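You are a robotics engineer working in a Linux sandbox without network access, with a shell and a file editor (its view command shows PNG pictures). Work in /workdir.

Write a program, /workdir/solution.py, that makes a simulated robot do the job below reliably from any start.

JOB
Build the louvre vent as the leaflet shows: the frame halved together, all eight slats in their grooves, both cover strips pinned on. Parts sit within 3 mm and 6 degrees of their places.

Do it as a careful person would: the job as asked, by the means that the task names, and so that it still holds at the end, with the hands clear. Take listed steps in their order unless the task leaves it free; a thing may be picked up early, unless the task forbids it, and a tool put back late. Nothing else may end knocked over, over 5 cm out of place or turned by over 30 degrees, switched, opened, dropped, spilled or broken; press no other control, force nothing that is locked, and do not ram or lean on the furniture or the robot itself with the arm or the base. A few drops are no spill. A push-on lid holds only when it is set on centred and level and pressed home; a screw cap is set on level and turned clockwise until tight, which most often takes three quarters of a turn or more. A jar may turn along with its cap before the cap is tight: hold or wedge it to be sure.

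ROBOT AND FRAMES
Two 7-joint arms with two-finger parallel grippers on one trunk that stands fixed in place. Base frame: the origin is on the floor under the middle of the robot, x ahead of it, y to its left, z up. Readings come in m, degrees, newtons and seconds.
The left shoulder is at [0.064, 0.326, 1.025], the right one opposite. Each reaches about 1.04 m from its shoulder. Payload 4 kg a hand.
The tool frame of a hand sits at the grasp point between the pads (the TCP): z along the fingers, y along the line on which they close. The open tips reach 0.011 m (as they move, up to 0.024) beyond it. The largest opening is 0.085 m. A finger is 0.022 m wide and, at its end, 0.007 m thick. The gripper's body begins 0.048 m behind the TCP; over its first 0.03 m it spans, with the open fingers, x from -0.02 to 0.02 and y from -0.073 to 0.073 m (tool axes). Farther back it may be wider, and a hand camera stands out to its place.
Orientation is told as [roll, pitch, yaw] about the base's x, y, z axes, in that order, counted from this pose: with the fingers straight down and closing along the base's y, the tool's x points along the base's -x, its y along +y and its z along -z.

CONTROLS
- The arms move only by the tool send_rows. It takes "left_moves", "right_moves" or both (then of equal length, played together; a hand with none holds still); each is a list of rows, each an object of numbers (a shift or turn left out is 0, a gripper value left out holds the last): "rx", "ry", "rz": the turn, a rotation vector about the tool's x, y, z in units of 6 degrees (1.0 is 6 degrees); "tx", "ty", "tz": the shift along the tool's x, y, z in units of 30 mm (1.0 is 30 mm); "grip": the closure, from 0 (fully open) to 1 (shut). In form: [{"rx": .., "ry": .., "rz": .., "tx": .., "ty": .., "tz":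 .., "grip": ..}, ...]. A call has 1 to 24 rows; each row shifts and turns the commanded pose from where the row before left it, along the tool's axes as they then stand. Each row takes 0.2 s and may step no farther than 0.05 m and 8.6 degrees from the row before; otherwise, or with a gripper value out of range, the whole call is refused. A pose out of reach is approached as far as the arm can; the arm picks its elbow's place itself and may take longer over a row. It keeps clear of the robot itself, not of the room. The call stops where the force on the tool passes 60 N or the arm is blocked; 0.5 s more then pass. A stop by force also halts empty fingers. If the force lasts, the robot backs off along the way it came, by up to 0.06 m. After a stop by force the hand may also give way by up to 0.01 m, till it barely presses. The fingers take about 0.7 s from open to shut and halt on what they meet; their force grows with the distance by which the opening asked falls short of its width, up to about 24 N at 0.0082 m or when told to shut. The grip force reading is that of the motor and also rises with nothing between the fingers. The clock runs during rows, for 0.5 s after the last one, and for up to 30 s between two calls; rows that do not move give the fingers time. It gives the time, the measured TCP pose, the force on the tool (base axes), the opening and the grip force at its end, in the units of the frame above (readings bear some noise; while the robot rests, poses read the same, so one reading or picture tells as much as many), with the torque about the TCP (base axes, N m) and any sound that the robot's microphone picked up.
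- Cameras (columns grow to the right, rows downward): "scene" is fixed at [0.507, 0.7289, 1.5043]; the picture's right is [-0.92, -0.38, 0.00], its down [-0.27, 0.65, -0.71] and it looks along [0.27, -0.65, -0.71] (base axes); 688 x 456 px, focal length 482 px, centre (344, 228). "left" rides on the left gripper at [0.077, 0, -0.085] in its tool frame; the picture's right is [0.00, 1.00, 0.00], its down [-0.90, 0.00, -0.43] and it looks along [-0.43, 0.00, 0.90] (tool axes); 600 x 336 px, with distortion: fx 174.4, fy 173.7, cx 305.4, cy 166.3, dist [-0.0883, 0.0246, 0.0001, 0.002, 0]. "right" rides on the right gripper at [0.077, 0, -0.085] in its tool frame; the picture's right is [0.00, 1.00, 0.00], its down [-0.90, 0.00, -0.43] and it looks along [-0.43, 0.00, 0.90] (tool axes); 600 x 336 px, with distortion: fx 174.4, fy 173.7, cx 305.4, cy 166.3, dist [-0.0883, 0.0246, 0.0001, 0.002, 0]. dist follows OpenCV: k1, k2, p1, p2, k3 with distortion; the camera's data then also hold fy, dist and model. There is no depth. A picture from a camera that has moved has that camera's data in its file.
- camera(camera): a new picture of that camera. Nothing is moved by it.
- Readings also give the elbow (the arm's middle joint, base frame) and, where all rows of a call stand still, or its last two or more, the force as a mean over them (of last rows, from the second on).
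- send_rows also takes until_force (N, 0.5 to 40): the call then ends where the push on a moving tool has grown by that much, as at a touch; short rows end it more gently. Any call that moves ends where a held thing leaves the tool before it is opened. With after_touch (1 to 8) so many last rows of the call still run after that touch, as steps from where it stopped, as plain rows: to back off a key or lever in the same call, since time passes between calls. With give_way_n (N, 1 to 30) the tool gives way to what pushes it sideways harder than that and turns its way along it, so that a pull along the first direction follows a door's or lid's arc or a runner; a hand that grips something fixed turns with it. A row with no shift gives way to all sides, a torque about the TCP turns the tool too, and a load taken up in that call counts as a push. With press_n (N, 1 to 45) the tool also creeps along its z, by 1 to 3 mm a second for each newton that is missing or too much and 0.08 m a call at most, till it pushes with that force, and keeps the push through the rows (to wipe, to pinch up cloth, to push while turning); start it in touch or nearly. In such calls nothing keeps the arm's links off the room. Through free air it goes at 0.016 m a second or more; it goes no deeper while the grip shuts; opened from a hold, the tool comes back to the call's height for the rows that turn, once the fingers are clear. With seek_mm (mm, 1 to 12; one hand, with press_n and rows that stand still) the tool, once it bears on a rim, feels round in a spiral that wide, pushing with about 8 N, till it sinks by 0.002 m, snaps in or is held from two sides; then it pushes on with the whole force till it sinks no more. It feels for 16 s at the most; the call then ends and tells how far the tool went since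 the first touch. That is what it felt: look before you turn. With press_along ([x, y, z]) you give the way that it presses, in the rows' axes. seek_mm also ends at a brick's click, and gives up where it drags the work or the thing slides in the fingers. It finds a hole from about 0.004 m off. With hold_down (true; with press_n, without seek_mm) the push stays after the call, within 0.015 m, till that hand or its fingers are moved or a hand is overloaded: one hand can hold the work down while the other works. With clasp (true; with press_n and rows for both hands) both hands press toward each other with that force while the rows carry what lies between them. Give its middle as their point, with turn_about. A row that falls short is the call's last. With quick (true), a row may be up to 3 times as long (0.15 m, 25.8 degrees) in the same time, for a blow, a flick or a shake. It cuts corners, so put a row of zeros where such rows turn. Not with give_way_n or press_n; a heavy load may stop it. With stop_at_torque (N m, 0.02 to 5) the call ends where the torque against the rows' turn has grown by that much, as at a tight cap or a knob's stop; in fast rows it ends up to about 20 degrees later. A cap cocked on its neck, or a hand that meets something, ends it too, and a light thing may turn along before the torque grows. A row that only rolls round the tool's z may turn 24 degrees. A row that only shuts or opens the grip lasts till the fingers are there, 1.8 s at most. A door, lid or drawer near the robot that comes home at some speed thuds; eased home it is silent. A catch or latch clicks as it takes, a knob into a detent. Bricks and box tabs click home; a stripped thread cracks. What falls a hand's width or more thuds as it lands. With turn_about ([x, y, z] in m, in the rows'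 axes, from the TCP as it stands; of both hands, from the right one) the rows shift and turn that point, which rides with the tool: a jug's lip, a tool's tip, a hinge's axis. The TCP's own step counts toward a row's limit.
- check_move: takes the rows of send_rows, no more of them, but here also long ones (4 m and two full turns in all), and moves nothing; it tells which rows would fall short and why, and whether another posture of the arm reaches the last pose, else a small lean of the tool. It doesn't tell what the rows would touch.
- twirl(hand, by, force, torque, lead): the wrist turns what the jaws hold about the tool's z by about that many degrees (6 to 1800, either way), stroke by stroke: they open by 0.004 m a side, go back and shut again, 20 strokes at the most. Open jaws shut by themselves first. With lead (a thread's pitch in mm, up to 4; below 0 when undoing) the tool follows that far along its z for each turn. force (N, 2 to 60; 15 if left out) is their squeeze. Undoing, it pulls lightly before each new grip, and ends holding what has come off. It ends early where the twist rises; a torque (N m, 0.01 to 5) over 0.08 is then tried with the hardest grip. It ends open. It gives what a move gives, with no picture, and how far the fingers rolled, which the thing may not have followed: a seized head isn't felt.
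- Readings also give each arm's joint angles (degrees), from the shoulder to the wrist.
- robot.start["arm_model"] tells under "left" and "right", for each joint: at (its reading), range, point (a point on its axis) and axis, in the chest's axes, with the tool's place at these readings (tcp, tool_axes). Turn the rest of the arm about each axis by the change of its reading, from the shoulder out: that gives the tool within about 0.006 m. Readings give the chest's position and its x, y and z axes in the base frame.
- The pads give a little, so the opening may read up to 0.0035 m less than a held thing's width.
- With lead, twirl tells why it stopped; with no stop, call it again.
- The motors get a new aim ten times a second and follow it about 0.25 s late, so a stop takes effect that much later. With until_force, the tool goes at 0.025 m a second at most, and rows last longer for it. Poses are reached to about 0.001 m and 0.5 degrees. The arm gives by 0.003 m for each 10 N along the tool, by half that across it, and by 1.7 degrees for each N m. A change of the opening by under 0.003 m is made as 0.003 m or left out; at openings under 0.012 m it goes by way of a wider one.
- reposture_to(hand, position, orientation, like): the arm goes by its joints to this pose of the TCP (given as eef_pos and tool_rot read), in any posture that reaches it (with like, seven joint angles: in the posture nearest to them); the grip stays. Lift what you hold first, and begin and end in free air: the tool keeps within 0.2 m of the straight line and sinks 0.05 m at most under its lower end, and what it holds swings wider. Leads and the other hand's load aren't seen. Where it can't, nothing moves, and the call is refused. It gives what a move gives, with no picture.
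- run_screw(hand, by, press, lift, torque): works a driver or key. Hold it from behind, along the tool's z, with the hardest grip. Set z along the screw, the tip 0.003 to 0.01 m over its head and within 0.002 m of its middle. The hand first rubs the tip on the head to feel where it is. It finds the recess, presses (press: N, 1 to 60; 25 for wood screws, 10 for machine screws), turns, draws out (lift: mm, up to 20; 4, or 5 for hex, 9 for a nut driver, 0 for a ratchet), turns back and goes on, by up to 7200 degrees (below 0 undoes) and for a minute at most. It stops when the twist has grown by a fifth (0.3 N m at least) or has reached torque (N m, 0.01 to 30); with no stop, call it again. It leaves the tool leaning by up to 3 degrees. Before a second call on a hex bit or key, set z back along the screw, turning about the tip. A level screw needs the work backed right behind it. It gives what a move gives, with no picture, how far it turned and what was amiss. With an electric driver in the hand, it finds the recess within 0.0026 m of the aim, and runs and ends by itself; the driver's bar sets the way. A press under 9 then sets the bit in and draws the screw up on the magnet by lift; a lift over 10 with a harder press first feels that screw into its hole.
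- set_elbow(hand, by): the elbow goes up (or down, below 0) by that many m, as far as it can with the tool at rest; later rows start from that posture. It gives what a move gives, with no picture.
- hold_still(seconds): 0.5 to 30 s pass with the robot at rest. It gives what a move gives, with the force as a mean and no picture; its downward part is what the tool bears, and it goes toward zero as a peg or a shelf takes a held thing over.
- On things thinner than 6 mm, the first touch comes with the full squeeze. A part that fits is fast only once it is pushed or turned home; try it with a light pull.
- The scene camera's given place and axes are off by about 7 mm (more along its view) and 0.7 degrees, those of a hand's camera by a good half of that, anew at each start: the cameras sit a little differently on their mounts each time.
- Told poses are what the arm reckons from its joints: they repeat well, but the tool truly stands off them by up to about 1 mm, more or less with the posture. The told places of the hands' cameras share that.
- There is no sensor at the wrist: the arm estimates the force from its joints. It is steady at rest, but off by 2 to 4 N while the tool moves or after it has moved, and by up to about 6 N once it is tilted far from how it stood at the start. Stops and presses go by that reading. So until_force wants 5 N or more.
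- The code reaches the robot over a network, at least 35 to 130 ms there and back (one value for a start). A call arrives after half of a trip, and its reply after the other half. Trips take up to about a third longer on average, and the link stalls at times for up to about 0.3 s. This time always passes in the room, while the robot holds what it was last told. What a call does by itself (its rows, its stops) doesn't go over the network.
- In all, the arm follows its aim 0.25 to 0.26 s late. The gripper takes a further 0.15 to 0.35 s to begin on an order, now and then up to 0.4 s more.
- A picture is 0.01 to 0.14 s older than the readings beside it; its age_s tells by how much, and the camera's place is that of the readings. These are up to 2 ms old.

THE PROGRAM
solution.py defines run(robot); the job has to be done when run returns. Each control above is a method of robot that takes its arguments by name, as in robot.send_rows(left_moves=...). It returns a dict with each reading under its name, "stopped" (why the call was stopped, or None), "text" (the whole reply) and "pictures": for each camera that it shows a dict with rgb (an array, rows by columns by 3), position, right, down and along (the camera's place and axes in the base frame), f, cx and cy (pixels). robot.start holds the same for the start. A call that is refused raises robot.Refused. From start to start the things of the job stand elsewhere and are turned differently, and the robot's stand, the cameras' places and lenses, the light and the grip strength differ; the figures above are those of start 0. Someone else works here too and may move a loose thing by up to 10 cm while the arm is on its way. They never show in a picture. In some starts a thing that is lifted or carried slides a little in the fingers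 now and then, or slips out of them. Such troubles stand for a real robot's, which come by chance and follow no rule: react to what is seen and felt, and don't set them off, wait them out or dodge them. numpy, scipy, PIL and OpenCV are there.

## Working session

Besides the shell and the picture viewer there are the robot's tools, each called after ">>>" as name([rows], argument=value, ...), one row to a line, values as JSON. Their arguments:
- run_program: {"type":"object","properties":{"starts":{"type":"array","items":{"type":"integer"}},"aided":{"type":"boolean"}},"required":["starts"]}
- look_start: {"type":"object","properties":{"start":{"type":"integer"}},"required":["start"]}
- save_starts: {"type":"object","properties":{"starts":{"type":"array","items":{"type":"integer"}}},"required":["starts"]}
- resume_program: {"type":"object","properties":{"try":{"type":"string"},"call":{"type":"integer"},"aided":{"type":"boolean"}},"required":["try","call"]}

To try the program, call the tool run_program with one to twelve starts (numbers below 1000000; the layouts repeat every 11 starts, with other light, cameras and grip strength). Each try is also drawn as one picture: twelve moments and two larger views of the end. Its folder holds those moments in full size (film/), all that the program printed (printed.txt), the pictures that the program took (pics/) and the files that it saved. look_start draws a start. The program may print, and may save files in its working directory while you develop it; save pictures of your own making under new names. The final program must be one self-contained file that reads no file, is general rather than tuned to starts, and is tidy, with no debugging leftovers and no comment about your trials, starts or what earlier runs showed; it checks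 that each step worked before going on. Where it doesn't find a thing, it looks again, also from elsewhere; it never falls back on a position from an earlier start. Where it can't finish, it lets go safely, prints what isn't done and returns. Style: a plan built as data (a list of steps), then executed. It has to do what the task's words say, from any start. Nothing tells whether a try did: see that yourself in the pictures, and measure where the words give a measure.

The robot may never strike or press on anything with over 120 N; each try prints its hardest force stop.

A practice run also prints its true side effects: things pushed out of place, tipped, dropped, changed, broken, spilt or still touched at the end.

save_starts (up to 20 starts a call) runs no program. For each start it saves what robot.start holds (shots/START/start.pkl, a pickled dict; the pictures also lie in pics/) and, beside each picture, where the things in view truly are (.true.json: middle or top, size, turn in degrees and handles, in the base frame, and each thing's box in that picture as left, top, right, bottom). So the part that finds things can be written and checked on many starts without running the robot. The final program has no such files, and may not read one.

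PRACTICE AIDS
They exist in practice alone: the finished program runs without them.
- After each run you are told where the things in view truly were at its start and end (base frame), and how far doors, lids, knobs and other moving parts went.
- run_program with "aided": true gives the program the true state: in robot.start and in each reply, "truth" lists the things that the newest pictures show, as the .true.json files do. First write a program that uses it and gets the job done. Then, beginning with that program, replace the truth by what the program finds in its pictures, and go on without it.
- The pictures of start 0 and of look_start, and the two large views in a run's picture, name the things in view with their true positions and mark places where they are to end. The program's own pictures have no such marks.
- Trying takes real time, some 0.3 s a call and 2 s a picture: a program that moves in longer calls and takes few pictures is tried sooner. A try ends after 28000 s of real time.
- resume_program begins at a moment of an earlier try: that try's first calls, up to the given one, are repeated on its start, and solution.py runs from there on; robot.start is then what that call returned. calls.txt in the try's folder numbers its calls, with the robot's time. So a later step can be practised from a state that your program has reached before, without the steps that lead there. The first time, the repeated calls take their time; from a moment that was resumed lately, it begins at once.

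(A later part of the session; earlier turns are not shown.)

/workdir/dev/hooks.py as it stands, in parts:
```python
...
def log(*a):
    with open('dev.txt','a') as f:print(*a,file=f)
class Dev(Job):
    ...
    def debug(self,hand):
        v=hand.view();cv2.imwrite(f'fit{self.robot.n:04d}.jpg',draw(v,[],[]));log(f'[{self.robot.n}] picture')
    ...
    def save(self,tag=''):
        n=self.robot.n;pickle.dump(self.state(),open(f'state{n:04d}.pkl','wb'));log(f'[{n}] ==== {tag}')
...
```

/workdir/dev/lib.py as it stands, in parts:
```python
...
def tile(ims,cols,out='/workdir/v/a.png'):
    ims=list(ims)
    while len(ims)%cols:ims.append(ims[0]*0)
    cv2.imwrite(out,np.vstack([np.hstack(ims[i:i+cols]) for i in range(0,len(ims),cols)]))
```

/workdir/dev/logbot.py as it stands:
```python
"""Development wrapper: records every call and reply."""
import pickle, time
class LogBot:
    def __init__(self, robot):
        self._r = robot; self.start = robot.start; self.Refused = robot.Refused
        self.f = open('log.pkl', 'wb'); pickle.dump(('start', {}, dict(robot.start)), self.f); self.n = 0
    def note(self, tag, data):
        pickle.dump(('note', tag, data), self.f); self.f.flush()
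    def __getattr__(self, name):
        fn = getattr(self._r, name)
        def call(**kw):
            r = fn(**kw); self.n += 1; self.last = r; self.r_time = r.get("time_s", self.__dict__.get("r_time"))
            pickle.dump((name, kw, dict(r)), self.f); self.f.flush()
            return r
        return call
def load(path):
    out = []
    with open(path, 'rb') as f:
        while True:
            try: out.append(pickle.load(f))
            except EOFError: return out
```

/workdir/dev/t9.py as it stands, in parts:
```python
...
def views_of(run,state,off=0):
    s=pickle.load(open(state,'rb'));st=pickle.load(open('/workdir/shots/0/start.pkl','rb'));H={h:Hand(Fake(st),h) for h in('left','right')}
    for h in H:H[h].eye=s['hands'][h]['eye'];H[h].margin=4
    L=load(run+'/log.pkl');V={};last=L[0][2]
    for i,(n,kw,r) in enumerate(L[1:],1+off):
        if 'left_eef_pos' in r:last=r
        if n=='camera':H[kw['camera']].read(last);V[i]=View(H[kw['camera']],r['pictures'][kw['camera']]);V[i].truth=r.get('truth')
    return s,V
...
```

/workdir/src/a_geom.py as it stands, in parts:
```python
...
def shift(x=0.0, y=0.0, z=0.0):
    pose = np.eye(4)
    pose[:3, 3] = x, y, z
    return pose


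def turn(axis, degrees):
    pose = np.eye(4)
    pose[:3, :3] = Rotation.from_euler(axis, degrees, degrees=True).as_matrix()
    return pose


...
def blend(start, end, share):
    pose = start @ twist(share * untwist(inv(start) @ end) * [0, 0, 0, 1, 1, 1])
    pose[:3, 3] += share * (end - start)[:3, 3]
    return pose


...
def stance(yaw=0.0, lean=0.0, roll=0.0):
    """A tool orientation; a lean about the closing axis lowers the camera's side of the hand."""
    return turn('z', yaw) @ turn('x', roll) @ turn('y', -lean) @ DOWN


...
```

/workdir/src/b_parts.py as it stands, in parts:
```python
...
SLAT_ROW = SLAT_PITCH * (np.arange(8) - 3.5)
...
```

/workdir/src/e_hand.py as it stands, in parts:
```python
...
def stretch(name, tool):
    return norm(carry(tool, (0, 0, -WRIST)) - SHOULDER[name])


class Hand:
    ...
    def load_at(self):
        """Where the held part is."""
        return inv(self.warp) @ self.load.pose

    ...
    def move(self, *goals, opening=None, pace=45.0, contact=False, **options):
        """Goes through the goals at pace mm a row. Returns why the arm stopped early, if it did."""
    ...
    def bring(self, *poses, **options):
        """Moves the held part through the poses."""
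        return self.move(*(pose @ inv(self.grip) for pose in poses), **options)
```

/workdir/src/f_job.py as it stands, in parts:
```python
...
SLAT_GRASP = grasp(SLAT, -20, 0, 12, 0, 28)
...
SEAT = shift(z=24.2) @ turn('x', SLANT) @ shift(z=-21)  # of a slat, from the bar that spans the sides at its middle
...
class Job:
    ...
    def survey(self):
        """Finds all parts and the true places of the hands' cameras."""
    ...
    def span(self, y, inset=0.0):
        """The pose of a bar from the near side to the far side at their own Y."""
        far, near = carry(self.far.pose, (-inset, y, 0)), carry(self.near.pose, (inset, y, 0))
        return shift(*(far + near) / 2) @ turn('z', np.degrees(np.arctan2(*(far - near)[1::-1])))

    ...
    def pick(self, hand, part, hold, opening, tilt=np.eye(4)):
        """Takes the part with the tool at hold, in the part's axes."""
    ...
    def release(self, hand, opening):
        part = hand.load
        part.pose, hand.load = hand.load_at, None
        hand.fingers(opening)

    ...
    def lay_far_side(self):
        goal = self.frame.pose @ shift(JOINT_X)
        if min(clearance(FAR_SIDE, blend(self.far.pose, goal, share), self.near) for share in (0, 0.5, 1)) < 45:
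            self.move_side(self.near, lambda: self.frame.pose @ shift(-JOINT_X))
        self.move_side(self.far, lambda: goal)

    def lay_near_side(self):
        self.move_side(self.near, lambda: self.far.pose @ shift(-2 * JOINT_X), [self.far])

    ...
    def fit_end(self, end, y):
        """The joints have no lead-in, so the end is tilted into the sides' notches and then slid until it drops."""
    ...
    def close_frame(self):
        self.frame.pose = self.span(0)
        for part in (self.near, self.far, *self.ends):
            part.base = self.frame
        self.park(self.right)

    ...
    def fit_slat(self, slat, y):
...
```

```bash
cd /workdir && cat dev/hooks.py dev/exp5.py build.sh; cat dev/lib.py
```

```text
# ================================================================ development hooks
import sys, pickle, os, time, traceback
sys.path.insert(0,'/workdir/dev')
from logbot import LogBot
np.set_printoptions(precision=2,suppress=True,linewidth=200)
def draw(view,parts,loose,scale=1.5,reach=2):
    im=(255*(view.lens['rgb']/255.)**.75).astype(np.uint8)[...,::-1];im=cv2.resize(im,None,fx=scale,fy=scale,interpolation=cv2.INTER_CUBIC)
    c,_=cv2.findContours(cv2.resize(view.free,None,fx=scale,fy=scale,interpolation=0),cv2.RETR_LIST,cv2.CHAIN_APPROX_NONE);cv2.drawContours(im,c,-1,(255,128,0),1)
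    for p in [p for p in loose if len(p.shape.edges)]:
        m=Match(view,p,parts,reach)
        if not len(m.edges):continue
        e,P,_=m.misfit();uv=view.project(P)
        for u,w,ee in zip(uv,m.weight,e):
            cv2.circle(im,tuple(((u+.5)*scale*8-4).astype(int)),9,(0,255,0) if w>.3 and abs(ee)<1 else (0,0,255),-1,cv2.LINE_AA,3)
    return im[::-1,::-1].copy()
def log(*a):
    with open('dev.txt','a') as f:print(*a,file=f)
class Dev(Job):
    def note(self,view,loose,before,tally):
        n=self.robot.n
        cv2.imwrite(f'fit{n:04d}.jpg',draw(view,self.parts,loose))
        log(f'[{n}] look',view.hand.name,'warp',untwist(inv(view.camera)@view.warp@view.camera))
        for p in loose:log('      ',p.name,'HELD' if p is view.hand.load else '',untwist(inv(before[p])@p.pose),tally[p].astype(int).tolist(),'' if confirmed(tally[p]) or not len(p.shape.edges) else 'MISSED')
        for p in ([view.hand.load] if view.hand.load else [])+[p for p in loose if p is not view.hand.load and p.base is None and len(p.shape.edges)]:log('       TRUE',p.name,self.true_error(p,view))
    def true_error(self,p,view=None):
        T=self.robot.last.get('truth') or []
        key={FAR_SIDE:'far',NEAR_SIDE:'near',END:'vent end',STRIP:'strip',SLAT:'slat',PIN:'pin',BLOCK:'block'}[p.shape]
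        pose=inv(view.warp)@p.pose if view and p is view.hand.load else p.pose
        c=carry(pose,(0,0,p.shape.size[2]/2));E=[(np.array(t['centre'])*1000-c,t) for t in T if key in t['name']]
        if not E:return None
        e,t=min(E,key=lambda e:norm(e[0]));return (e@pose[:3,:3]).round(1),'BIG' if norm(e)>2.5 else '',{k:v for k,v in t.items() if k not in('name','centre','box','size')} if norm(e)>2.5 else ''
    def note_pin(self,p):log('   PIN',untwist(p))
    def debug(self,hand):
        v=hand.view();cv2.imwrite(f'fit{self.robot.n:04d}.jpg',draw(v,[],[]));log(f'[{self.robot.n}] picture')
    def state(self):
        ref=lambda v:('@',v.name) if isinstance(v,Part) else [ref(x) for x in v] if isinstance(v,list) else v
        return dict(parts={p.name:{k:ref(v) for k,v in vars(p).items() if k!='shape'} for p in self.parts+[self.frame]},
            job={k:ref(v) for k,v in vars(self).items() if k not in('robot','left','right')},
            hands={h.name:{k:ref(v) for k,v in vars(h).items() if k!='robot'} for h in(self.left,self.right)})
    def save(self,tag=''):
        n=self.robot.n;pickle.dump(self.state(),open(f'state{n:04d}.pkl','wb'));log(f'[{n}] ==== {tag}')
    def restore(self,path):
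        s=pickle.load(open(path,'rb'));P={p.name:p for p in self.parts+[self.frame]}
        de=lambda v:P[v[1]] if isinstance(v,tuple) and len(v)==2 and isinstance(v[0],str) and v[0]=='@' else [de(x) for x in v] if isinstance(v,list) else v
        for n,d in s['parts'].items():vars(P[n]).update({k:de(v) for k,v in d.items()})
        vars(self).update({k:de(v) for k,v in s['job'].items()})
        for h in(self.left,self.right):vars(h).update({k:de(v) for k,v in s['hands'][h.name].items()})
        self.robot.n=int(path[-8:-4])
def resumed(robot,path):
    robot=LogBot(robot);st=dict(robot.start);st['pictures']=pickle.load(open('/workdir/shots/0/start.pkl','rb'))['pictures']
    r=pickle.load(open('/workdir/shots/0/start.pkl','rb'));r.update(st);robot.start=r
    j=Dev(robot);j.restore(path);return j
_move=Hand.move
def _logged(self,*goals,**kw):
    s=_move(self,*goals,**kw)
    log(f'[{self.robot.n}]   move',self.name,self.pose[:3,3].round(1),'err',untwist(inv(self.warp@goals[-1])@self.pose),'F',self.force,'w %.1f'%self.width,'st %d'%stretch(self.name,self.pose),s or '')
    return s
Hand.move=_logged
def run(robot):
    j=Dev(LogBot(robot))
    plan=[('survey',j.survey),('far',j.lay_far_side),('near',j.lay_near_side),('end1',lambda:j.fit_end(j.ends[0],140)),('end2',lambda:j.fit_end(j.ends[1],-140)),('frame',j.close_frame)]
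    plan+=[(s.name,lambda s=s,y=y:j.fit_slat(s,y)) for s,y in zip(j.slats,SLAT_ROW[::-1])]+[('park',lambda:j.park(j.left))]
    plan+=[(s.name,lambda s=s,y=y:j.fit_strip(s,y)) for s,y in zip(j.strips,(j.far,j.near))]+[('park',lambda:j.park(j.right))]
    plan+=[(p.name,lambda p=p,s=s,y=y:j.fit_pin(p,s,y)) for p,(s,y) in zip(j.pins,[(s,y) for s in j.strips for y in(-140,140)])]+[('park',lambda:j.park(j.left))]
    for name,f in plan:
        try:f();j.save(name)
        except Trouble as e:
            log('TROUBLE',name,e);print(name,e)
            h=j.left if name[:3] in('sla','pin') else j.right
            log('   at',h.pose[:3,3]);j.debug(h);j.robot.camera(camera='scene')
            if h.load:j.release(h,h.width+10)
            h.move(shift(z=60)@h.at)
            if name[:3] not in('sla','pin'):return
#!/bin/bash
# build.sh [experiment file]
cd /workdir
if [ -n "$1" ]; then cat src/[a-z]_*.py dev/hooks.py $1 > solution.py; else cat src/[a-z]_*.py > solution.py; fi
python -c "import solution"
import glob
exec(''.join(open(f).read() for f in sorted(glob.glob('/workdir/src/[a-z]_*.py'))))
from data import *
class Fake:
    def __init__(s,start):s.start=start
def load_views(run):
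    s,S=shots(run);H={h:Hand(Fake(s),h) for h in('left','right')};V=[]
    for h,p,r in S:
        H[h].read(r);V.append(View(H[h],p))
    return H,V
def draw(view,parts,loose=None,scale=2,reach=2):
    im=(255*(view.lens['rgb']/255.)**.75).astype(np.uint8)[...,::-1];im=cv2.resize(im,None,fx=scale,fy=scale,interpolation=cv2.INTER_CUBIC)
    c,_=cv2.findContours(cv2.resize(view.free,None,fx=scale,fy=scale,interpolation=0),cv2.RETR_LIST,cv2.CHAIN_APPROX_NONE);cv2.drawContours(im,c,-1,(255,128,0),1)
    for p in loose or parts:
        m=Match(view,p,parts,reach)
        if not len(m.edges):continue
        e,P,_=m.misfit();uv=view.project(P)
        for u,w,ee in zip(uv,m.weight,e):
            cv2.circle(im,tuple(((u+.5)*scale*8-4).astype(int)),9,(0,255,0) if w>.3 and abs(ee)<1 else (0,0,255),-1,cv2.LINE_AA,3)
    return im[::-1,::-1].copy()
def tile(ims,cols,out='/workdir/v/a.png'):
    ims=list(ims)
    while len(ims)%cols:ims.append(ims[0]*0)
    cv2.imwrite(out,np.vstack([np.hstack(ims[i:i+cols]) for i in range(0,len(ims),cols)]))
```

```bash
cd /workdir && ls runs runs/015_start0 | head -120; cat mont.py fits.py dev/logbot.py dev/data.py dev/replay.py
```

```text
runs:
002_start0
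003_start0
004_start0
005_start0
006_start10
006_start3
007_start0
007_start1
007_start13
007_start18
007_start19
007_start4
007_start5
007_start6
007_start9
008_start0
009_start0
010_start0
011_start0
012_start0
013_start0
014_start0
015_start0
015_start1
015_start3
015_start4
015_start5
015_start6
016_start0
rep

runs/015_start0:
calls.txt
dev.txt
film
film.png
fit0024.jpg
fit0030.jpg
fit0035.jpg
fit0037.jpg
fit0043.jpg
fit0048.jpg
fit0050.jpg
fit0056.jpg
fit0069.jpg
fit0071.jpg
fit0077.jpg
fit0090.jpg
fit0093.jpg
fit0098.jpg
fit0102.jpg
fit0108.jpg
fit0113.jpg
fit0115.jpg
fit0121.jpg
fit0126.jpg
fit0128.jpg
fit0134.jpg
fit0138.jpg
fit0144.jpg
fit0149.jpg
fit0151.jpg
fit0157.jpg
fit0162.jpg
fit0164.jpg
fit0170.jpg
fit0175.jpg
fit0177.jpg
fit0183.jpg
fit0188.jpg
fit0191.jpg
fit0197.jpg
fit0202.jpg
fit0204.jpg
fit0210.jpg
fit0215.jpg
fit0218.jpg
fit0224.jpg
fit0230.jpg
fit0236.jpg
fit0242.jpg
fit0248.jpg
fit0254.jpg
fit0260.jpg
log.pkl
pics
printed.txt
solution.py
state0022.pkl
state0035.pkl
state0048.pkl
state0069.pkl
state0090.pkl
state0091.pkl
state0113.pkl
state0126.pkl
state0149.pkl
state0162.pkl
state0175.pkl
state0188.pkl
state0189.pkl
state0202.pkl
state0215.pkl
state0216.pkl
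state0228.pkl
state0240.pkl
state0252.pkl
state0264.pkl
state0265.pkl
import cv2,numpy as np,sys
def mont(files,out,cols=2,scale=1.0,flip=True):
    ims=[]
    for f in files:
        im=cv2.imread(f)
        if flip and 'scene' not in f: im=im[::-1,::-1].copy()
        im=cv2.resize(im,None,fx=scale,fy=scale,interpolation=cv2.INTER_CUBIC)
        cv2.putText(im,f.split('/')[-1],(5,15),0,0.5,(0,255,255),1)
        ims.append(im)
    h=max(i.shape[0] for i in ims); w=max(i.shape[1] for i in ims)
    ims=[cv2.copyMakeBorder(i,0,h-i.shape[0],0,w-i.shape[1],0) for i in ims]
    while len(ims)%cols: ims.append(ims[0]*0)
    cv2.imwrite(out,np.vstack([np.hstack(ims[i:i+cols]) for i in range(0,len(ims),cols)]))
if __name__=='__main__':
    mont(sys.argv[4:],sys.argv[1],int(sys.argv[2]),float(sys.argv[3]))
import sys,glob,cv2,numpy as np
run=sorted(glob.glob(f'/workdir/runs/{sys.argv[1]}*'))[-1]
ims=[];N=sys.argv[2:];cols=1 if len(N)==1 else 2 if len(N)<=4 else 3
for n in N:
    im=cv2.imread(f'{run}/fit{int(n):04d}.jpg')
    if cols==3:im=cv2.resize(im,(600,336),interpolation=cv2.INTER_AREA)
    cv2.putText(im,n,(5,20),0,.7,(0,255,255),2);ims.append(im)
while len(ims)%cols:ims.append(ims[0]*0)
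cv2.imwrite('/workdir/v/a.png',np.vstack([np.hstack(ims[i:i+cols]) for i in range(0,len(ims),cols)]))
"""Development wrapper: records every call and reply."""
import pickle, time
class LogBot:
    def __init__(self, robot):
        self._r = robot; self.start = robot.start; self.Refused = robot.Refused
        self.f = open('log.pkl', 'wb'); pickle.dump(('start', {}, dict(robot.start)), self.f); self.n = 0
    def note(self, tag, data):
        pickle.dump(('note', tag, data), self.f); self.f.flush()
    def __getattr__(self, name):
        fn = getattr(self._r, name)
        def call(**kw):
            r = fn(**kw); self.n += 1; self.last = r; self.r_time = r.get("time_s", self.__dict__.get("r_time"))
            pickle.dump((name, kw, dict(r)), self.f); self.f.flush()
            return r
        return call
def load(path):
    out = []
    with open(path, 'rb') as f:
        while True:
            try: out.append(pickle.load(f))
            except EOFError: return out
import sys,json,glob,re,pickle,numpy as np,cv2
sys.path.insert(0,'/workdir/dev')
from logbot import load
np.set_printoptions(precision=2,suppress=True,linewidth=220)
def truth(start):
    T={}
    for c in('scene','left','right'):
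        for t in json.load(open(f'/workdir/shots/{start if start<20 else start%11}/pics/000_{c}.true.json'))['things']:
            T[(t['name'],tuple(t['centre']))]=t
    return list(T.values())
def shots(run):
    """(hand, picture, last reading) of each camera call"""
    L=load(run+'/log.pkl');last=L[0][2];out=[]
    for n,kw,r in L[1:]:
        if n=='note':continue
        if 'left_eef_pos' in r:last=r
        if n=='camera':out.append((kw['camera'],r['pictures'][kw['camera']],last))
    return L[0][2],out
SURV=sorted(glob.glob('/workdir/runs/00[67]_*'),key=lambda s:int(s.split('start')[1])%11)
"""python dev/replay.py RUN : runs solution.py against the logged replies of a run (offline), in /tmp/replay"""
import sys,os,glob,shutil,runpy
sys.path.insert(0,'/workdir/dev')
from logbot import load
class End(BaseException):pass
class Replay:
    class Refused(Exception):pass
    def __init__(s,run):
        L=load(run+'/log.pkl');s.start=L[0][2];s.L=[l for l in L[1:] if l[0]!='note'];s.i=0
    def __getattr__(s,name):
        def call(**kw):
            if s.i>=len(s.L) or s.L[s.i][0]!=name:raise End(f'diverged at {s.i+1}: {name}')
            s.i+=1;return s.L[s.i-1][2]
        return call
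if __name__=='__main__':
    run=sorted(glob.glob(f'/workdir/runs/{sys.argv[1]}*'))[-1];r=Replay(run)
    shutil.rmtree('/workdir/runs/rep',ignore_errors=True);os.makedirs('/workdir/runs/rep');os.chdir('/workdir/runs/rep')
    try:runpy.run_path('/workdir/solution.py')['run'](r)
    except End as e:print(e)
```

View /workdir/start0/pics/000_scene.png

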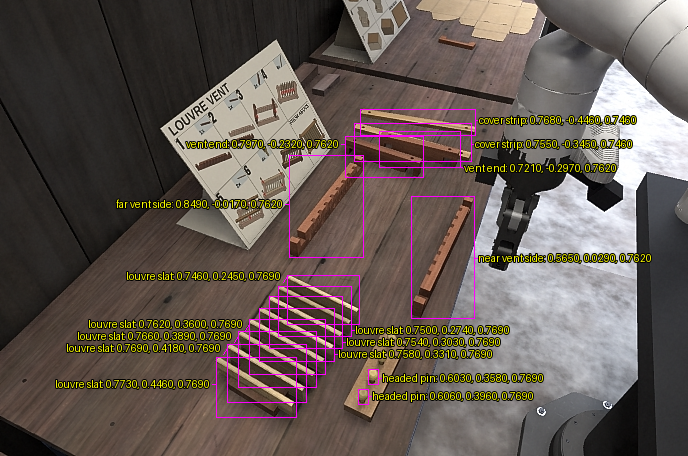

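View /workdir/runs/015_start0/film.png

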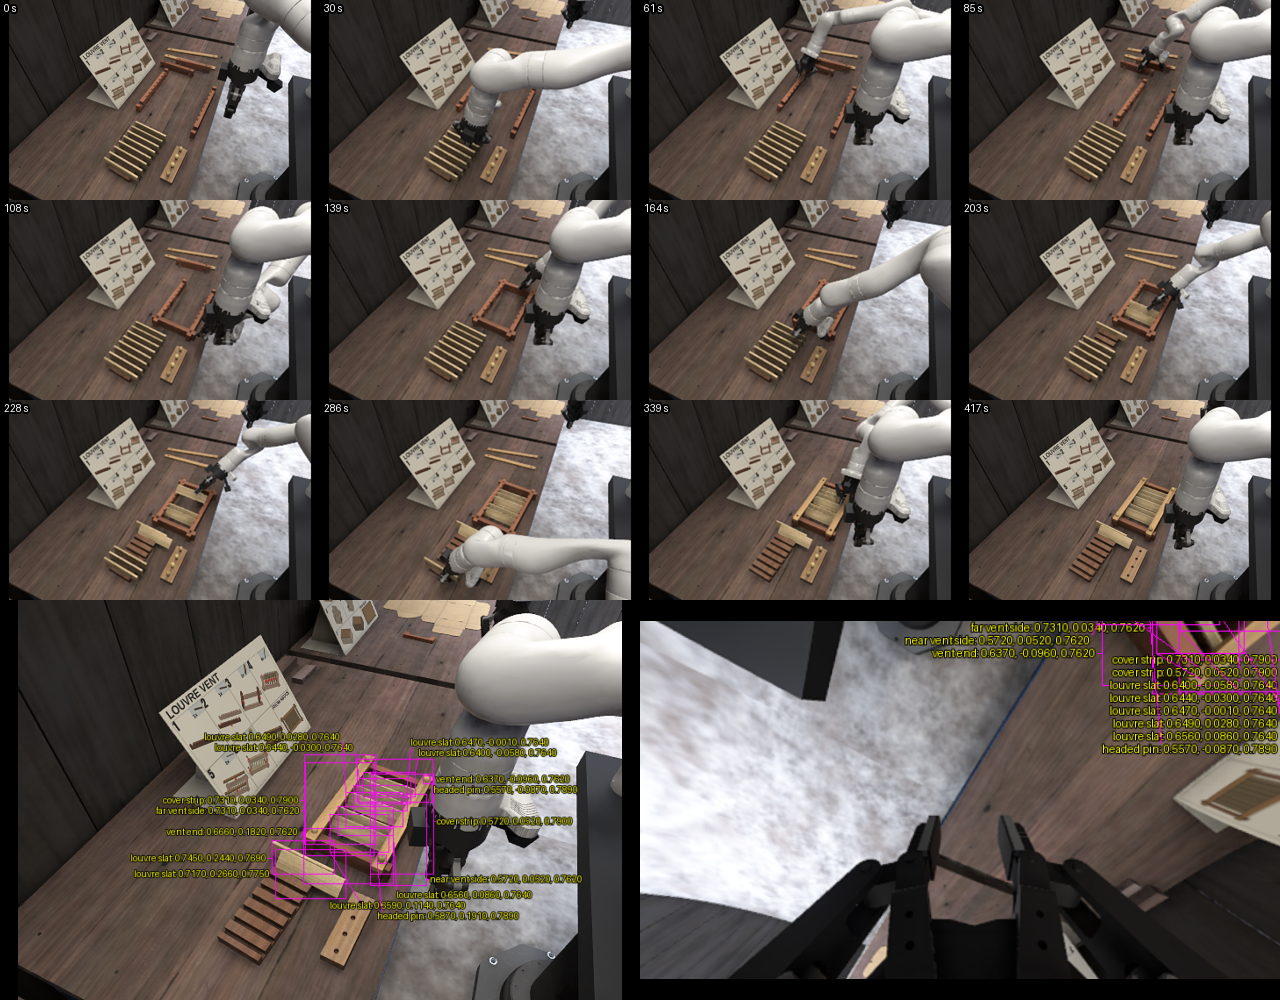

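```bash
cd /workdir && cat runs/015_start0/printed.txt; grep -n "TROUBLE" -B12 -A6 runs/015_start0/dev.txt | cut -c1-220 | head -80; grep -n "TROUBLE" -B12 -A6 runs/015_start1/dev.txt | cut -c1-220 | head -40
```

```text
slat 1 the slat 1 slipped out of the fingers: stopped in row 4 (left hand): the held thing left the tool; the commanded pose is now the measured one
slat 4 the slat 4 slipped out of the fingers: stopped in row 7 (left hand): the held thing left the tool; the commanded pose is now the measured one
123-       TRUE far side (array([ 0.2,  0.1, -0.2]), '', '')
124-       TRUE end 1 (array([-0.2,  0.3, -0.2]), '', '')
125-       TRUE end 2 (array([ 1.8,  0.7, -0.2]), '', '')
126-[90] ==== end2
127-[91]   move right [ 479.6 -399.6 1020.4] err [ 0.54 -0.18 -0.13 -0.    0.2   0.1 ] F [0.1 0.9 1.3] w 0.0 st 523 
128-[91] ==== frame
129-[92]   move left [715.  249.6 853.9] err [ 0.28 -0.36 -0.2   0.17  0.1   0.13] F [0.1 0.5 0.7] w 16.1 st 525 
130-[93] look left warp [-0.    0.13 -0.09 -0.05 -0.    0.  ]
131-       slat 1  [ 0.24 -0.23  0.    0.   -0.   -0.18] [[25, 32], [6, 6]] 
132-       TRUE slat 1 (array([-0.5, -0.6,  0.3]), '', '')
133-[94]   move left [716.1 249.6 829.9] err [-0.77 -0.07 -0.49  0.08  0.05 -0.03] F [0.6 0.4 0. ] w 16.1 st 521 
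134-[95]   move left [716.1 249.9 798.9] err [-0.25  0.22  0.36  0.08  0.05 -0.03] F [-0.3 -0.3  0.9] w 16.1 st 518 
135:TROUBLE slat 1 the slat 1 slipped out of the fingers: stopped in row 4 (left hand): the held thing left the tool; the commanded pose is now the measured one
136-   at [715.4 249.7 853.9]
137-[98] picture
138-[100]   move left [715.3 249.9 914.8] err [-0.35  0.18 -0.83 -0.   -0.   -0.  ] F [0.1 0.4 0.6] w 0.0 st 540 
139-[101]   move left [718.6 278.3 854. ] err [ 0.5  -0.24 -0.15  0.16  0.05  0.11] F [0.2 0.2 0.7] w 16.1 st 525 
140-[102] look left warp [-0.    0.13 -0.09 -0.04 -0.    0.  ]
141-       slat 2  [ 0.26 -0.1   0.    0.   -0.   -0.14] [[26, 31], [6, 6]] 
--
178-       frame  [-0.25  0.23  0.   -0.    0.   -0.03] [[0, 0], [0, 0]] 
179-       near side  [-0.23  0.27  0.   -0.    0.   -0.03] [[113, 113], [37, 57]] 
180-       far side  [-0.25 -0.06 -0.   -0.    0.   -0.03] [[24, 25], [14, 21]] 
181-       slat 3  [-0.2   0.24 -3.04 -0.12 -1.43 -0.13] [[26, 26], [0, 0]] 
182-[126] ==== slat 3
183-[127]   move left [725.9 336.  854.9] err [ 0.69  0.   -0.78 -0.06  0.26 -0.28] F [0.6 0.3 1. ] w 16.1 st 534 
184-[128] look left warp [ 0.01  0.06 -0.04 -0.02  0.    0.  ]
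185-       slat 4  [ 0.02  0.3   0.   -0.   -0.   -0.14] [[33, 36], [6, 6]] 
186-       TRUE slat 4 (array([ 0.2, -0.9,  0.3]), '', '')
187-[129]   move left [726.9 335.6 829.4] err [-0.21 -0.63 -0.37  0.02  0.12  0.04] F [0.8 0.2 1.1] w 16.1 st 529 
188-[130]   move left [726.3 335.7 798.5] err [ 0.76 -0.62  0.13  0.02  0.22  0.04] F [ 1.2 -0.3  1.2] w 16.1 st 526 
189-[132]   move left [726.2 335.3 854.3] err [ 0.22 -0.94 -0.63  0.01  0.18  0.05] F [ 0.6 -0.3 -0.1] w 7.9 st 534 
190:TROUBLE slat 4 the slat 4 slipped out of the fingers: stopped in row 7 (left hand): the held thing left the tool; the commanded pose is now the measured one
191-   at [680.1 199.3 865.6]
192-[134] picture
193-[136]   move left [680.2 199.3 925.1] err [ 0.12 -0.11  0.49  0.05  0.22 -0.03] F [ 0.7  0.6 -1.4] w 0.0 st 526 
194-[137]   move left [730.1 365.  854.4] err [ 0.32  0.27 -0.66 -0.03 -0.08  0.14] F [ 1.8  0.4 -0.2] w 16.1 st 538 
195-[138] look left warp [ 0.    0.12 -0.08 -0.04  0.    0.  ]
196-       slat 5  [ 0.15  0.11  0.   -0.   -0.   -0.07] [[35, 35], [6, 6]] 
102-       TRUE near side (array([-0. ,  1.3, -1.9]), '', '')
103-       TRUE far side (array([-0.1,  1.6, -1.9]), '', '')
104-       TRUE end 1 (array([-0.4,  1.5, -1.9]), '', '')
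105-       TRUE end 2 (array([ 1.1,  0.3, -1.9]), '', '')
106-[82] ==== end1
107-[83]   move right [ 705.9 -276.3  843.5] err [-0.8   0.08 -1.03  0.15  0.2   0.1 ] F [-0.4  2.7 -1.4] w 30.1 st 513 
108-[84] look right warp [ 0.01  0.17 -0.13 -0.03  0.    0.  ]
109-       end 2  [-0.17  0.28  0.   -0.    0.   -0.18] [[76, 82], [22, 22]] 
110-       TRUE end 2 (array([ 1.3, -0. , -1.9]), '', '')
111-[85]   move right [ 705.3 -275.8  817.2] err [ 0.28  0.19  0.03  0.07  0.23 -0.06] F [ 0.1  2.9 -0.3] w 30.1 st 509 
112-[86]   move right [ 705.4 -275.8  787.8] err [-0.08  0.19 -0.46  0.02  0.23 -0.14] F [0.3 2.2 0.5] w 30.1 st 506 
113-[88]   move right [ 705.7 -275.1  847.4] err [-0.13  0.89  0.16 -0.1   0.1   0.05] F [-0.9  1.7 -3.9] w 19.9 st 513 
114:TROUBLE end2 the end 2 slipped out of the fingers: stopped in row 2 (right hand): the held thing left the tool; the commanded pose is now the measured one
115-   at [ 704.6 -274.4  866.5]
116-[90] picture
117-[92]   move right [ 703.9 -274.3  926.4] err [ 0.64  0.08 -0.23  0.    0.   -0.  ] F [-1.5  1.3 -2.7] w 0.0 st 531 
```

```bash
cd /workdir && python -c "
import cv2;print(cv2.__version__);print(cv2.createLineSegmentDetector())
import scipy,numpy;print(scipy.__version__,numpy.__version__)"; grep -n "look left" runs/015_start3/dev.txt | head -30 | cut -c1-30 | tr '\n' ' '; ls runs/015_start3/pics | head -80 | tr '\n' ' '; ls runs/015_start3/film; cat dev/kin.py; cat dev/t9.py
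```

```text
4.12.0
< cv2.LineSegmentDetector 0x7f6504858bd0>
1.16.1 2.3.5
130:[93] look left warp [-0.   137:[99] look left warp [ 0.06 145:[104] look left warp [ 0.0 152:[106] look left warp [ 0.0 159:[112] look left warp [ 0.0 167:[117] look left warp [ 0.1 174:[119] look left warp [ 0.0 181:[125] look left warp [ 0.1 189:[130] look left warp [ 0.2 196:[132] look left warp [ 0.0 203:[138] look left warp [ 0.1 211:[143] look left warp [ 0.2 218:[145] look left warp [ 0.0 225:[151] look left warp [ 0.5 233:[156] look left warp [ 0.1 240:[158] look left warp [0.01 247:[164] look left warp [ 0.1 255:[169] look left warp [ 0.3 262:[171] look left warp [ 0.0 269:[177] look left warp [ 0.4 277:[182] look left warp [ 0.3 284:[184] look left warp [ 0.0 291:[190] look left warp [ 0.3 299:[195] look left warp [ 0.3 356:[225] look left warp [ 0.  363:[231] look left warp [ 0.0 375:[237] look left warp [ 0.  382:[243] look left warp [-0.0 394:[249] look left warp [-0.  401:[255] look left warp [-0.  000_left.json 000_left.png 000_right.json 000_right.png 000_scene.json 000_scene.png 005_right.json 005_right.png 008_right.json 008_right.png 010_right.json 010_right.png 013_right.json 013_right.png 015_right.json 015_right.png 019_left.json 019_left.png 022_left.json 022_left.png 024_left.json 024_left.png 026_left.json 026_left.png 031_right.json 031_right.png 038_right.json 038_right.png 044_right.json 044_right.png 046_right.json 046_right.png 053_right.json 053_right.png 059_right.json 059_right.png 062_right.json 062_right.png 069_right.json 069_right.png 086_right.json 086_right.png 088_right.json 088_right.png 095_right.json 095_right.png 111_right.json 111_right.png 115_left.json 115_left.png 122_left.json 122_left.png 128_left.json 128_left.png 130_left.json 130_left.png 137_left.json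 137_left.png 143_left.json 143_left.png 145_left.json 145_left.png 152_left.json 152_left.png 157_left.json 157_left.png 160_left.json 160_left.png 166_left.json 166_left.png 172_left.json 172_left.png 174_left.json 174_left.png 181_left.json 181_left.png 186_left.json 186_left.png 188_left.json 188_left.png 00_0s.png
01_35s.png
02_66s.png
03_88s.png
04_113s.png
05_145s.png
06_171s.png
07_213s.png
08_271s.png
09_338s.png
10_396s.png
11_473s.png
import numpy as np
from scipy.spatial.transform import Rotation as Rot
R0 = np.diag([-1.0, 1.0, -1.0])
def rot(rpy): return Rot.from_euler('xyz', rpy, degrees=True).as_matrix() @ R0
def fk(start,h,q,joints=False):
    m=start['arm_model'][h];T=np.eye(4);pts=[];axs=[]
    for a,p,d in zip(m['axis'],m['point'],np.radians(np.array(q)-m['at'])):
        a=np.array(a)/np.linalg.norm(a);pts.append(T[:3,:3]@p+T[:3,3]+start['chest position']);axs.append(T[:3,:3]@a)
        R=Rot.from_rotvec(a*d).as_matrix();S=np.eye(4);S[:3,:3]=R;S[:3,3]=p-R@p;T=T@S
    p=T[:3,:3]@m['tcp']+T[:3,3]+start['chest position'];R=T[:3,:3]@np.array(m['tool_axes']).T
    return (p,R,np.array(pts),np.array(axs)) if joints else (p,R)
def ik(start,h,p,R,q0):
    q=np.array(q0,float)
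    for _ in range(200):
        a,b,P,A=fk(start,h,q,True);e=np.r_[p-a,0.3*Rot.from_matrix(R@b.T).as_rotvec()]
        J=np.r_[np.cross(A,a-P).T,0.3*A.T];d=J.T@np.linalg.solve(J@J.T+1e-4*np.eye(6),e)
        q+=np.degrees(d)*min(1,0.2/max(abs(d).max(),1e-9))
    return q,np.linalg.norm(e)
from lib import *
def views_of(run,state,off=0):
    s=pickle.load(open(state,'rb'));st=pickle.load(open('/workdir/shots/0/start.pkl','rb'));H={h:Hand(Fake(st),h) for h in('left','right')}
    for h in H:H[h].eye=s['hands'][h]['eye'];H[h].margin=4
    L=load(run+'/log.pkl');V={};last=L[0][2]
    for i,(n,kw,r) in enumerate(L[1:],1+off):
        if 'left_eef_pos' in r:last=r
        if n=='camera':H[kw['camera']].read(last);V[i]=View(H[kw['camera']],r['pictures'][kw['camera']]);V[i].truth=r.get('truth')
    return s,V
if __name__=='__main__':
    s,V=views_of('/workdir/runs/012_start0','/workdir/runs/011_start0/state0048.pkl',48)
    for n in (56,62,65,67,86,89,91):print(n,[(t['name'],t['centre']) for t in V[n].truth if 'vent' in t['name']])
    ims=[cv2.resize((255*(V[n].lens['rgb']/255.)**.7).astype(np.uint8)[::-1,::-1,::-1][170:336,200:400],None,fx=4,fy=4,interpolation=cv2.INTER_CUBIC) for n in(62,86)];tile(ims,2)
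```

```bash
cd /workdir && cat > dev/t10.py <<'E'
from t9 import *
s,V=views_of('/workdir/runs/015_start3','/workdir/runs/015_start3/state0022.pkl')
print(list(V))
g=lambda v,sc=1.5:cv2.resize((255*(v.lens['rgb']/255.)**.7).astype(np.uint8)[::-1,::-1,::-1],None,fx=sc,fy=sc,interpolation=cv2.INTER_CUBIC)
tile([g(V[n]) for n in (151,190,19,225)],2)
print(s['parts']['slat 1']['pose'])
E
cd dev && python t10.py
```

```text
[4, 6, 8, 10, 12, 15, 17, 19, 21, 24, 30, 35, 37, 43, 48, 50, 56, 69, 71, 77, 90, 93, 99, 104, 106, 112, 117, 119, 125, 130, 132, 138, 143, 145, 151, 156, 158, 164, 169, 171, 177, 182, 184, 190, 195, 198, 204, 209, 211, 217, 222, 225, 231, 237, 243, 249, 255, 261, 267]
[[  1.     0.07  -0.   763.41]
 [ -0.07   1.    -0.   257.91]
 [  0.     0.     1.   747.95]
 [  0.     0.     0.     1.  ]]
```

View /workdir/v/a.png

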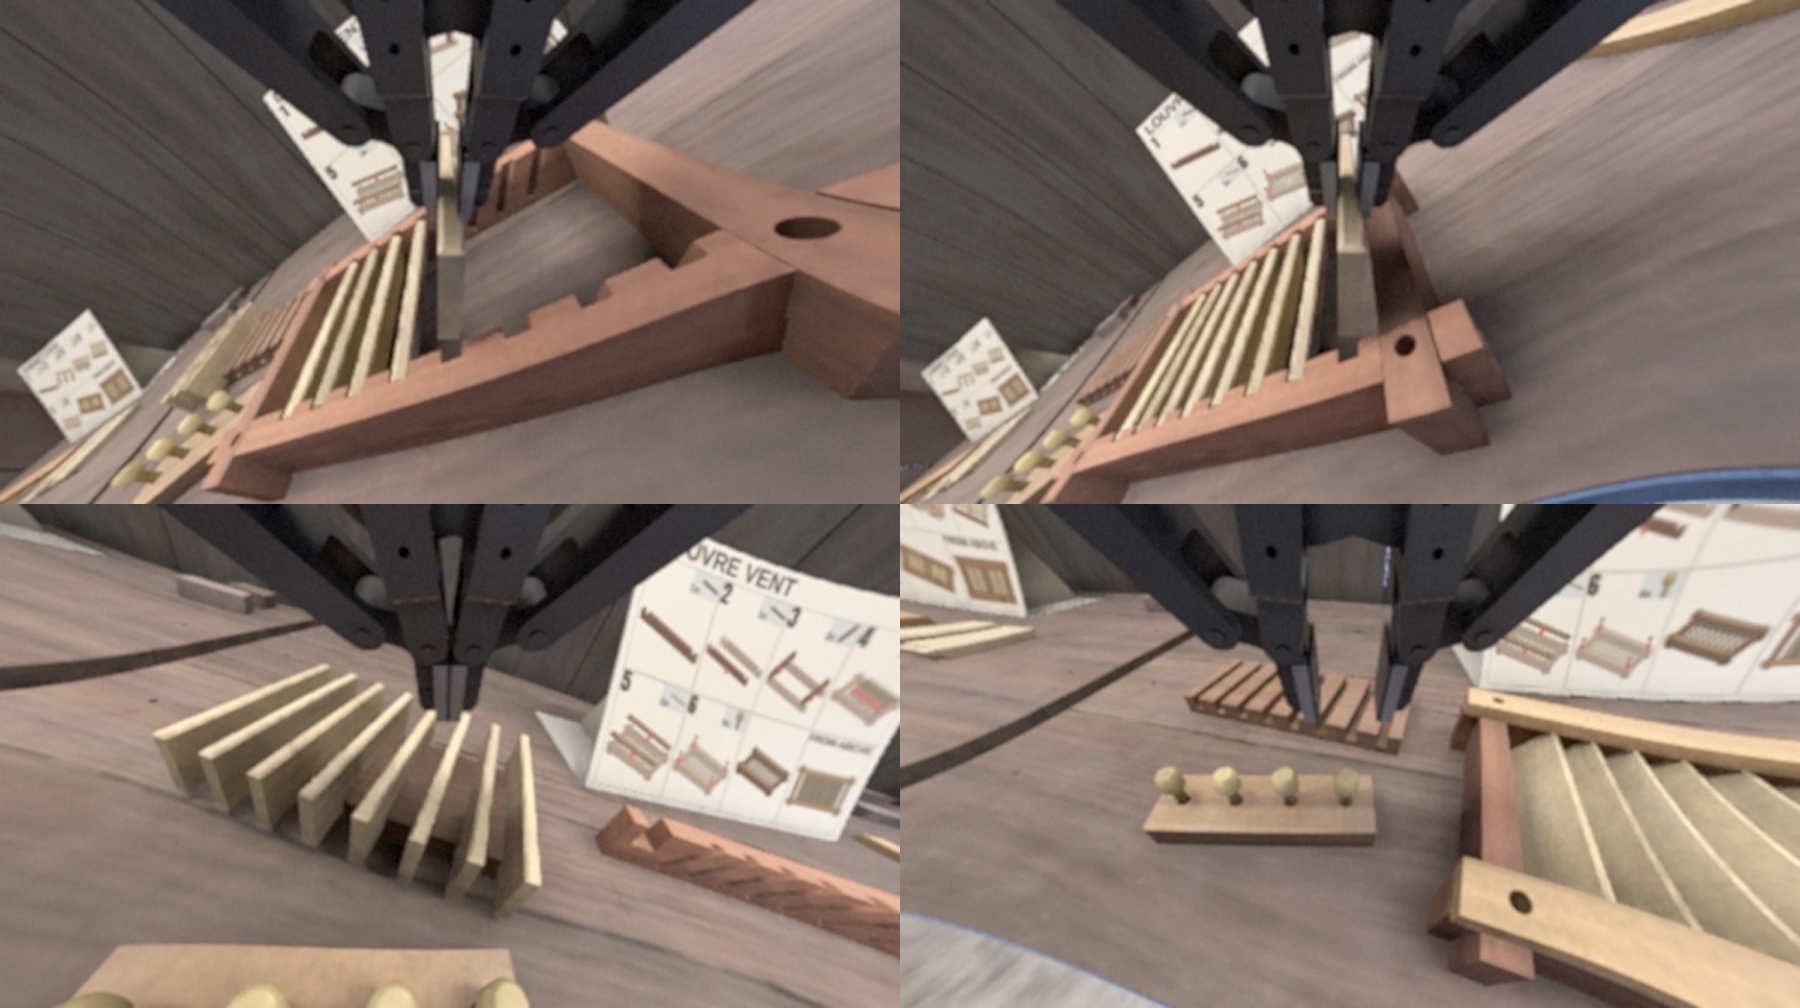

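```bash
cd /workdir && cp -r src src_v1 && cat > dev/exp7.py <<'E'
def peer(target,yaw,lean,roll,distance=205):
    return shift(*target)@stance(yaw,lean,roll)@shift(-77,0,85)@turn('y',-8)@shift(z=-distance)@turn('y',8)@shift(0,0,0) if False else shift(*target)@stance(yaw,lean,roll)@shift(-77+distance*.14,0,85-distance)
def gather(j,hand,spot,tag):
    sgn=1 if hand is j.left else -1
    ns=[]
    for yaw,lean,roll,d in [(0,0,0,230),(0,30,0,220),(90*sgn,25,0,215),(90*sgn,-25,0,215),(90*sgn,0,-25*sgn,215)]:
        g=peer((*spot[:2],j.table+20),yaw,lean,roll,d)
        log('  view',yaw,lean,roll,'stretch',stretch(hand.name,g))
        if stretch(hand.name,g)>720:continue
        hand.move(g,opening=0);j.debug(hand);ns.append(j.robot.n)
    j.save(tag);log('GATHER',tag,ns,spot[:2])
def run(robot):
    j=Dev(LogBot(robot));rng=np.random.default_rng(int(abs(robot.start['left_eef_pos'][0])*1e4))
    j.survey();j.lay_far_side();j.lay_near_side();j.fit_end(j.ends[0],140);j.fit_end(j.ends[1],-140);j.close_frame();j.save('frame')
    hand=j.left;rows=list(SLAT_ROW[::-1])
    for i,slat in enumerate(j.slats):
        try:
            if i in(0,2,3,5):
                j.fit_slat(slat,rows.pop(0));continue
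            j.pick(hand,slat,SLAT_GRASP,16)
            a=shift(z=16)@hand.load_at
            seat=lambda y:j.span(y,7)@SEAT@shift(z=58)
            b=seat(175);c=seat(rows[0])
            share={1:rng.uniform(1.2,2),4:rng.uniform(.6,1.1),6:rng.uniform(.3,.6),7:rng.uniform(0,.3)}[i]
            hand.bring(a,pace=15)
            if share<1:hand.bring(blend(a,b,share),pace=25)
            else:hand.bring(b,blend(b,c,share-1),pace=25)
            spot=hand.load_at[:3,3];j.release(hand,14);hand.move(shift(z=70)@hand.at)
            gather(j,hand,spot,f'{slat.name} share {share:.2f}')
        except Trouble as e:
            log('TROUBLE',slat.name,e)
            if hand.load:j.release(hand,14)
            hand.move(shift(z=70)@hand.at)
E
./build.sh dev/exp7.py
```

```text
(no output)
```

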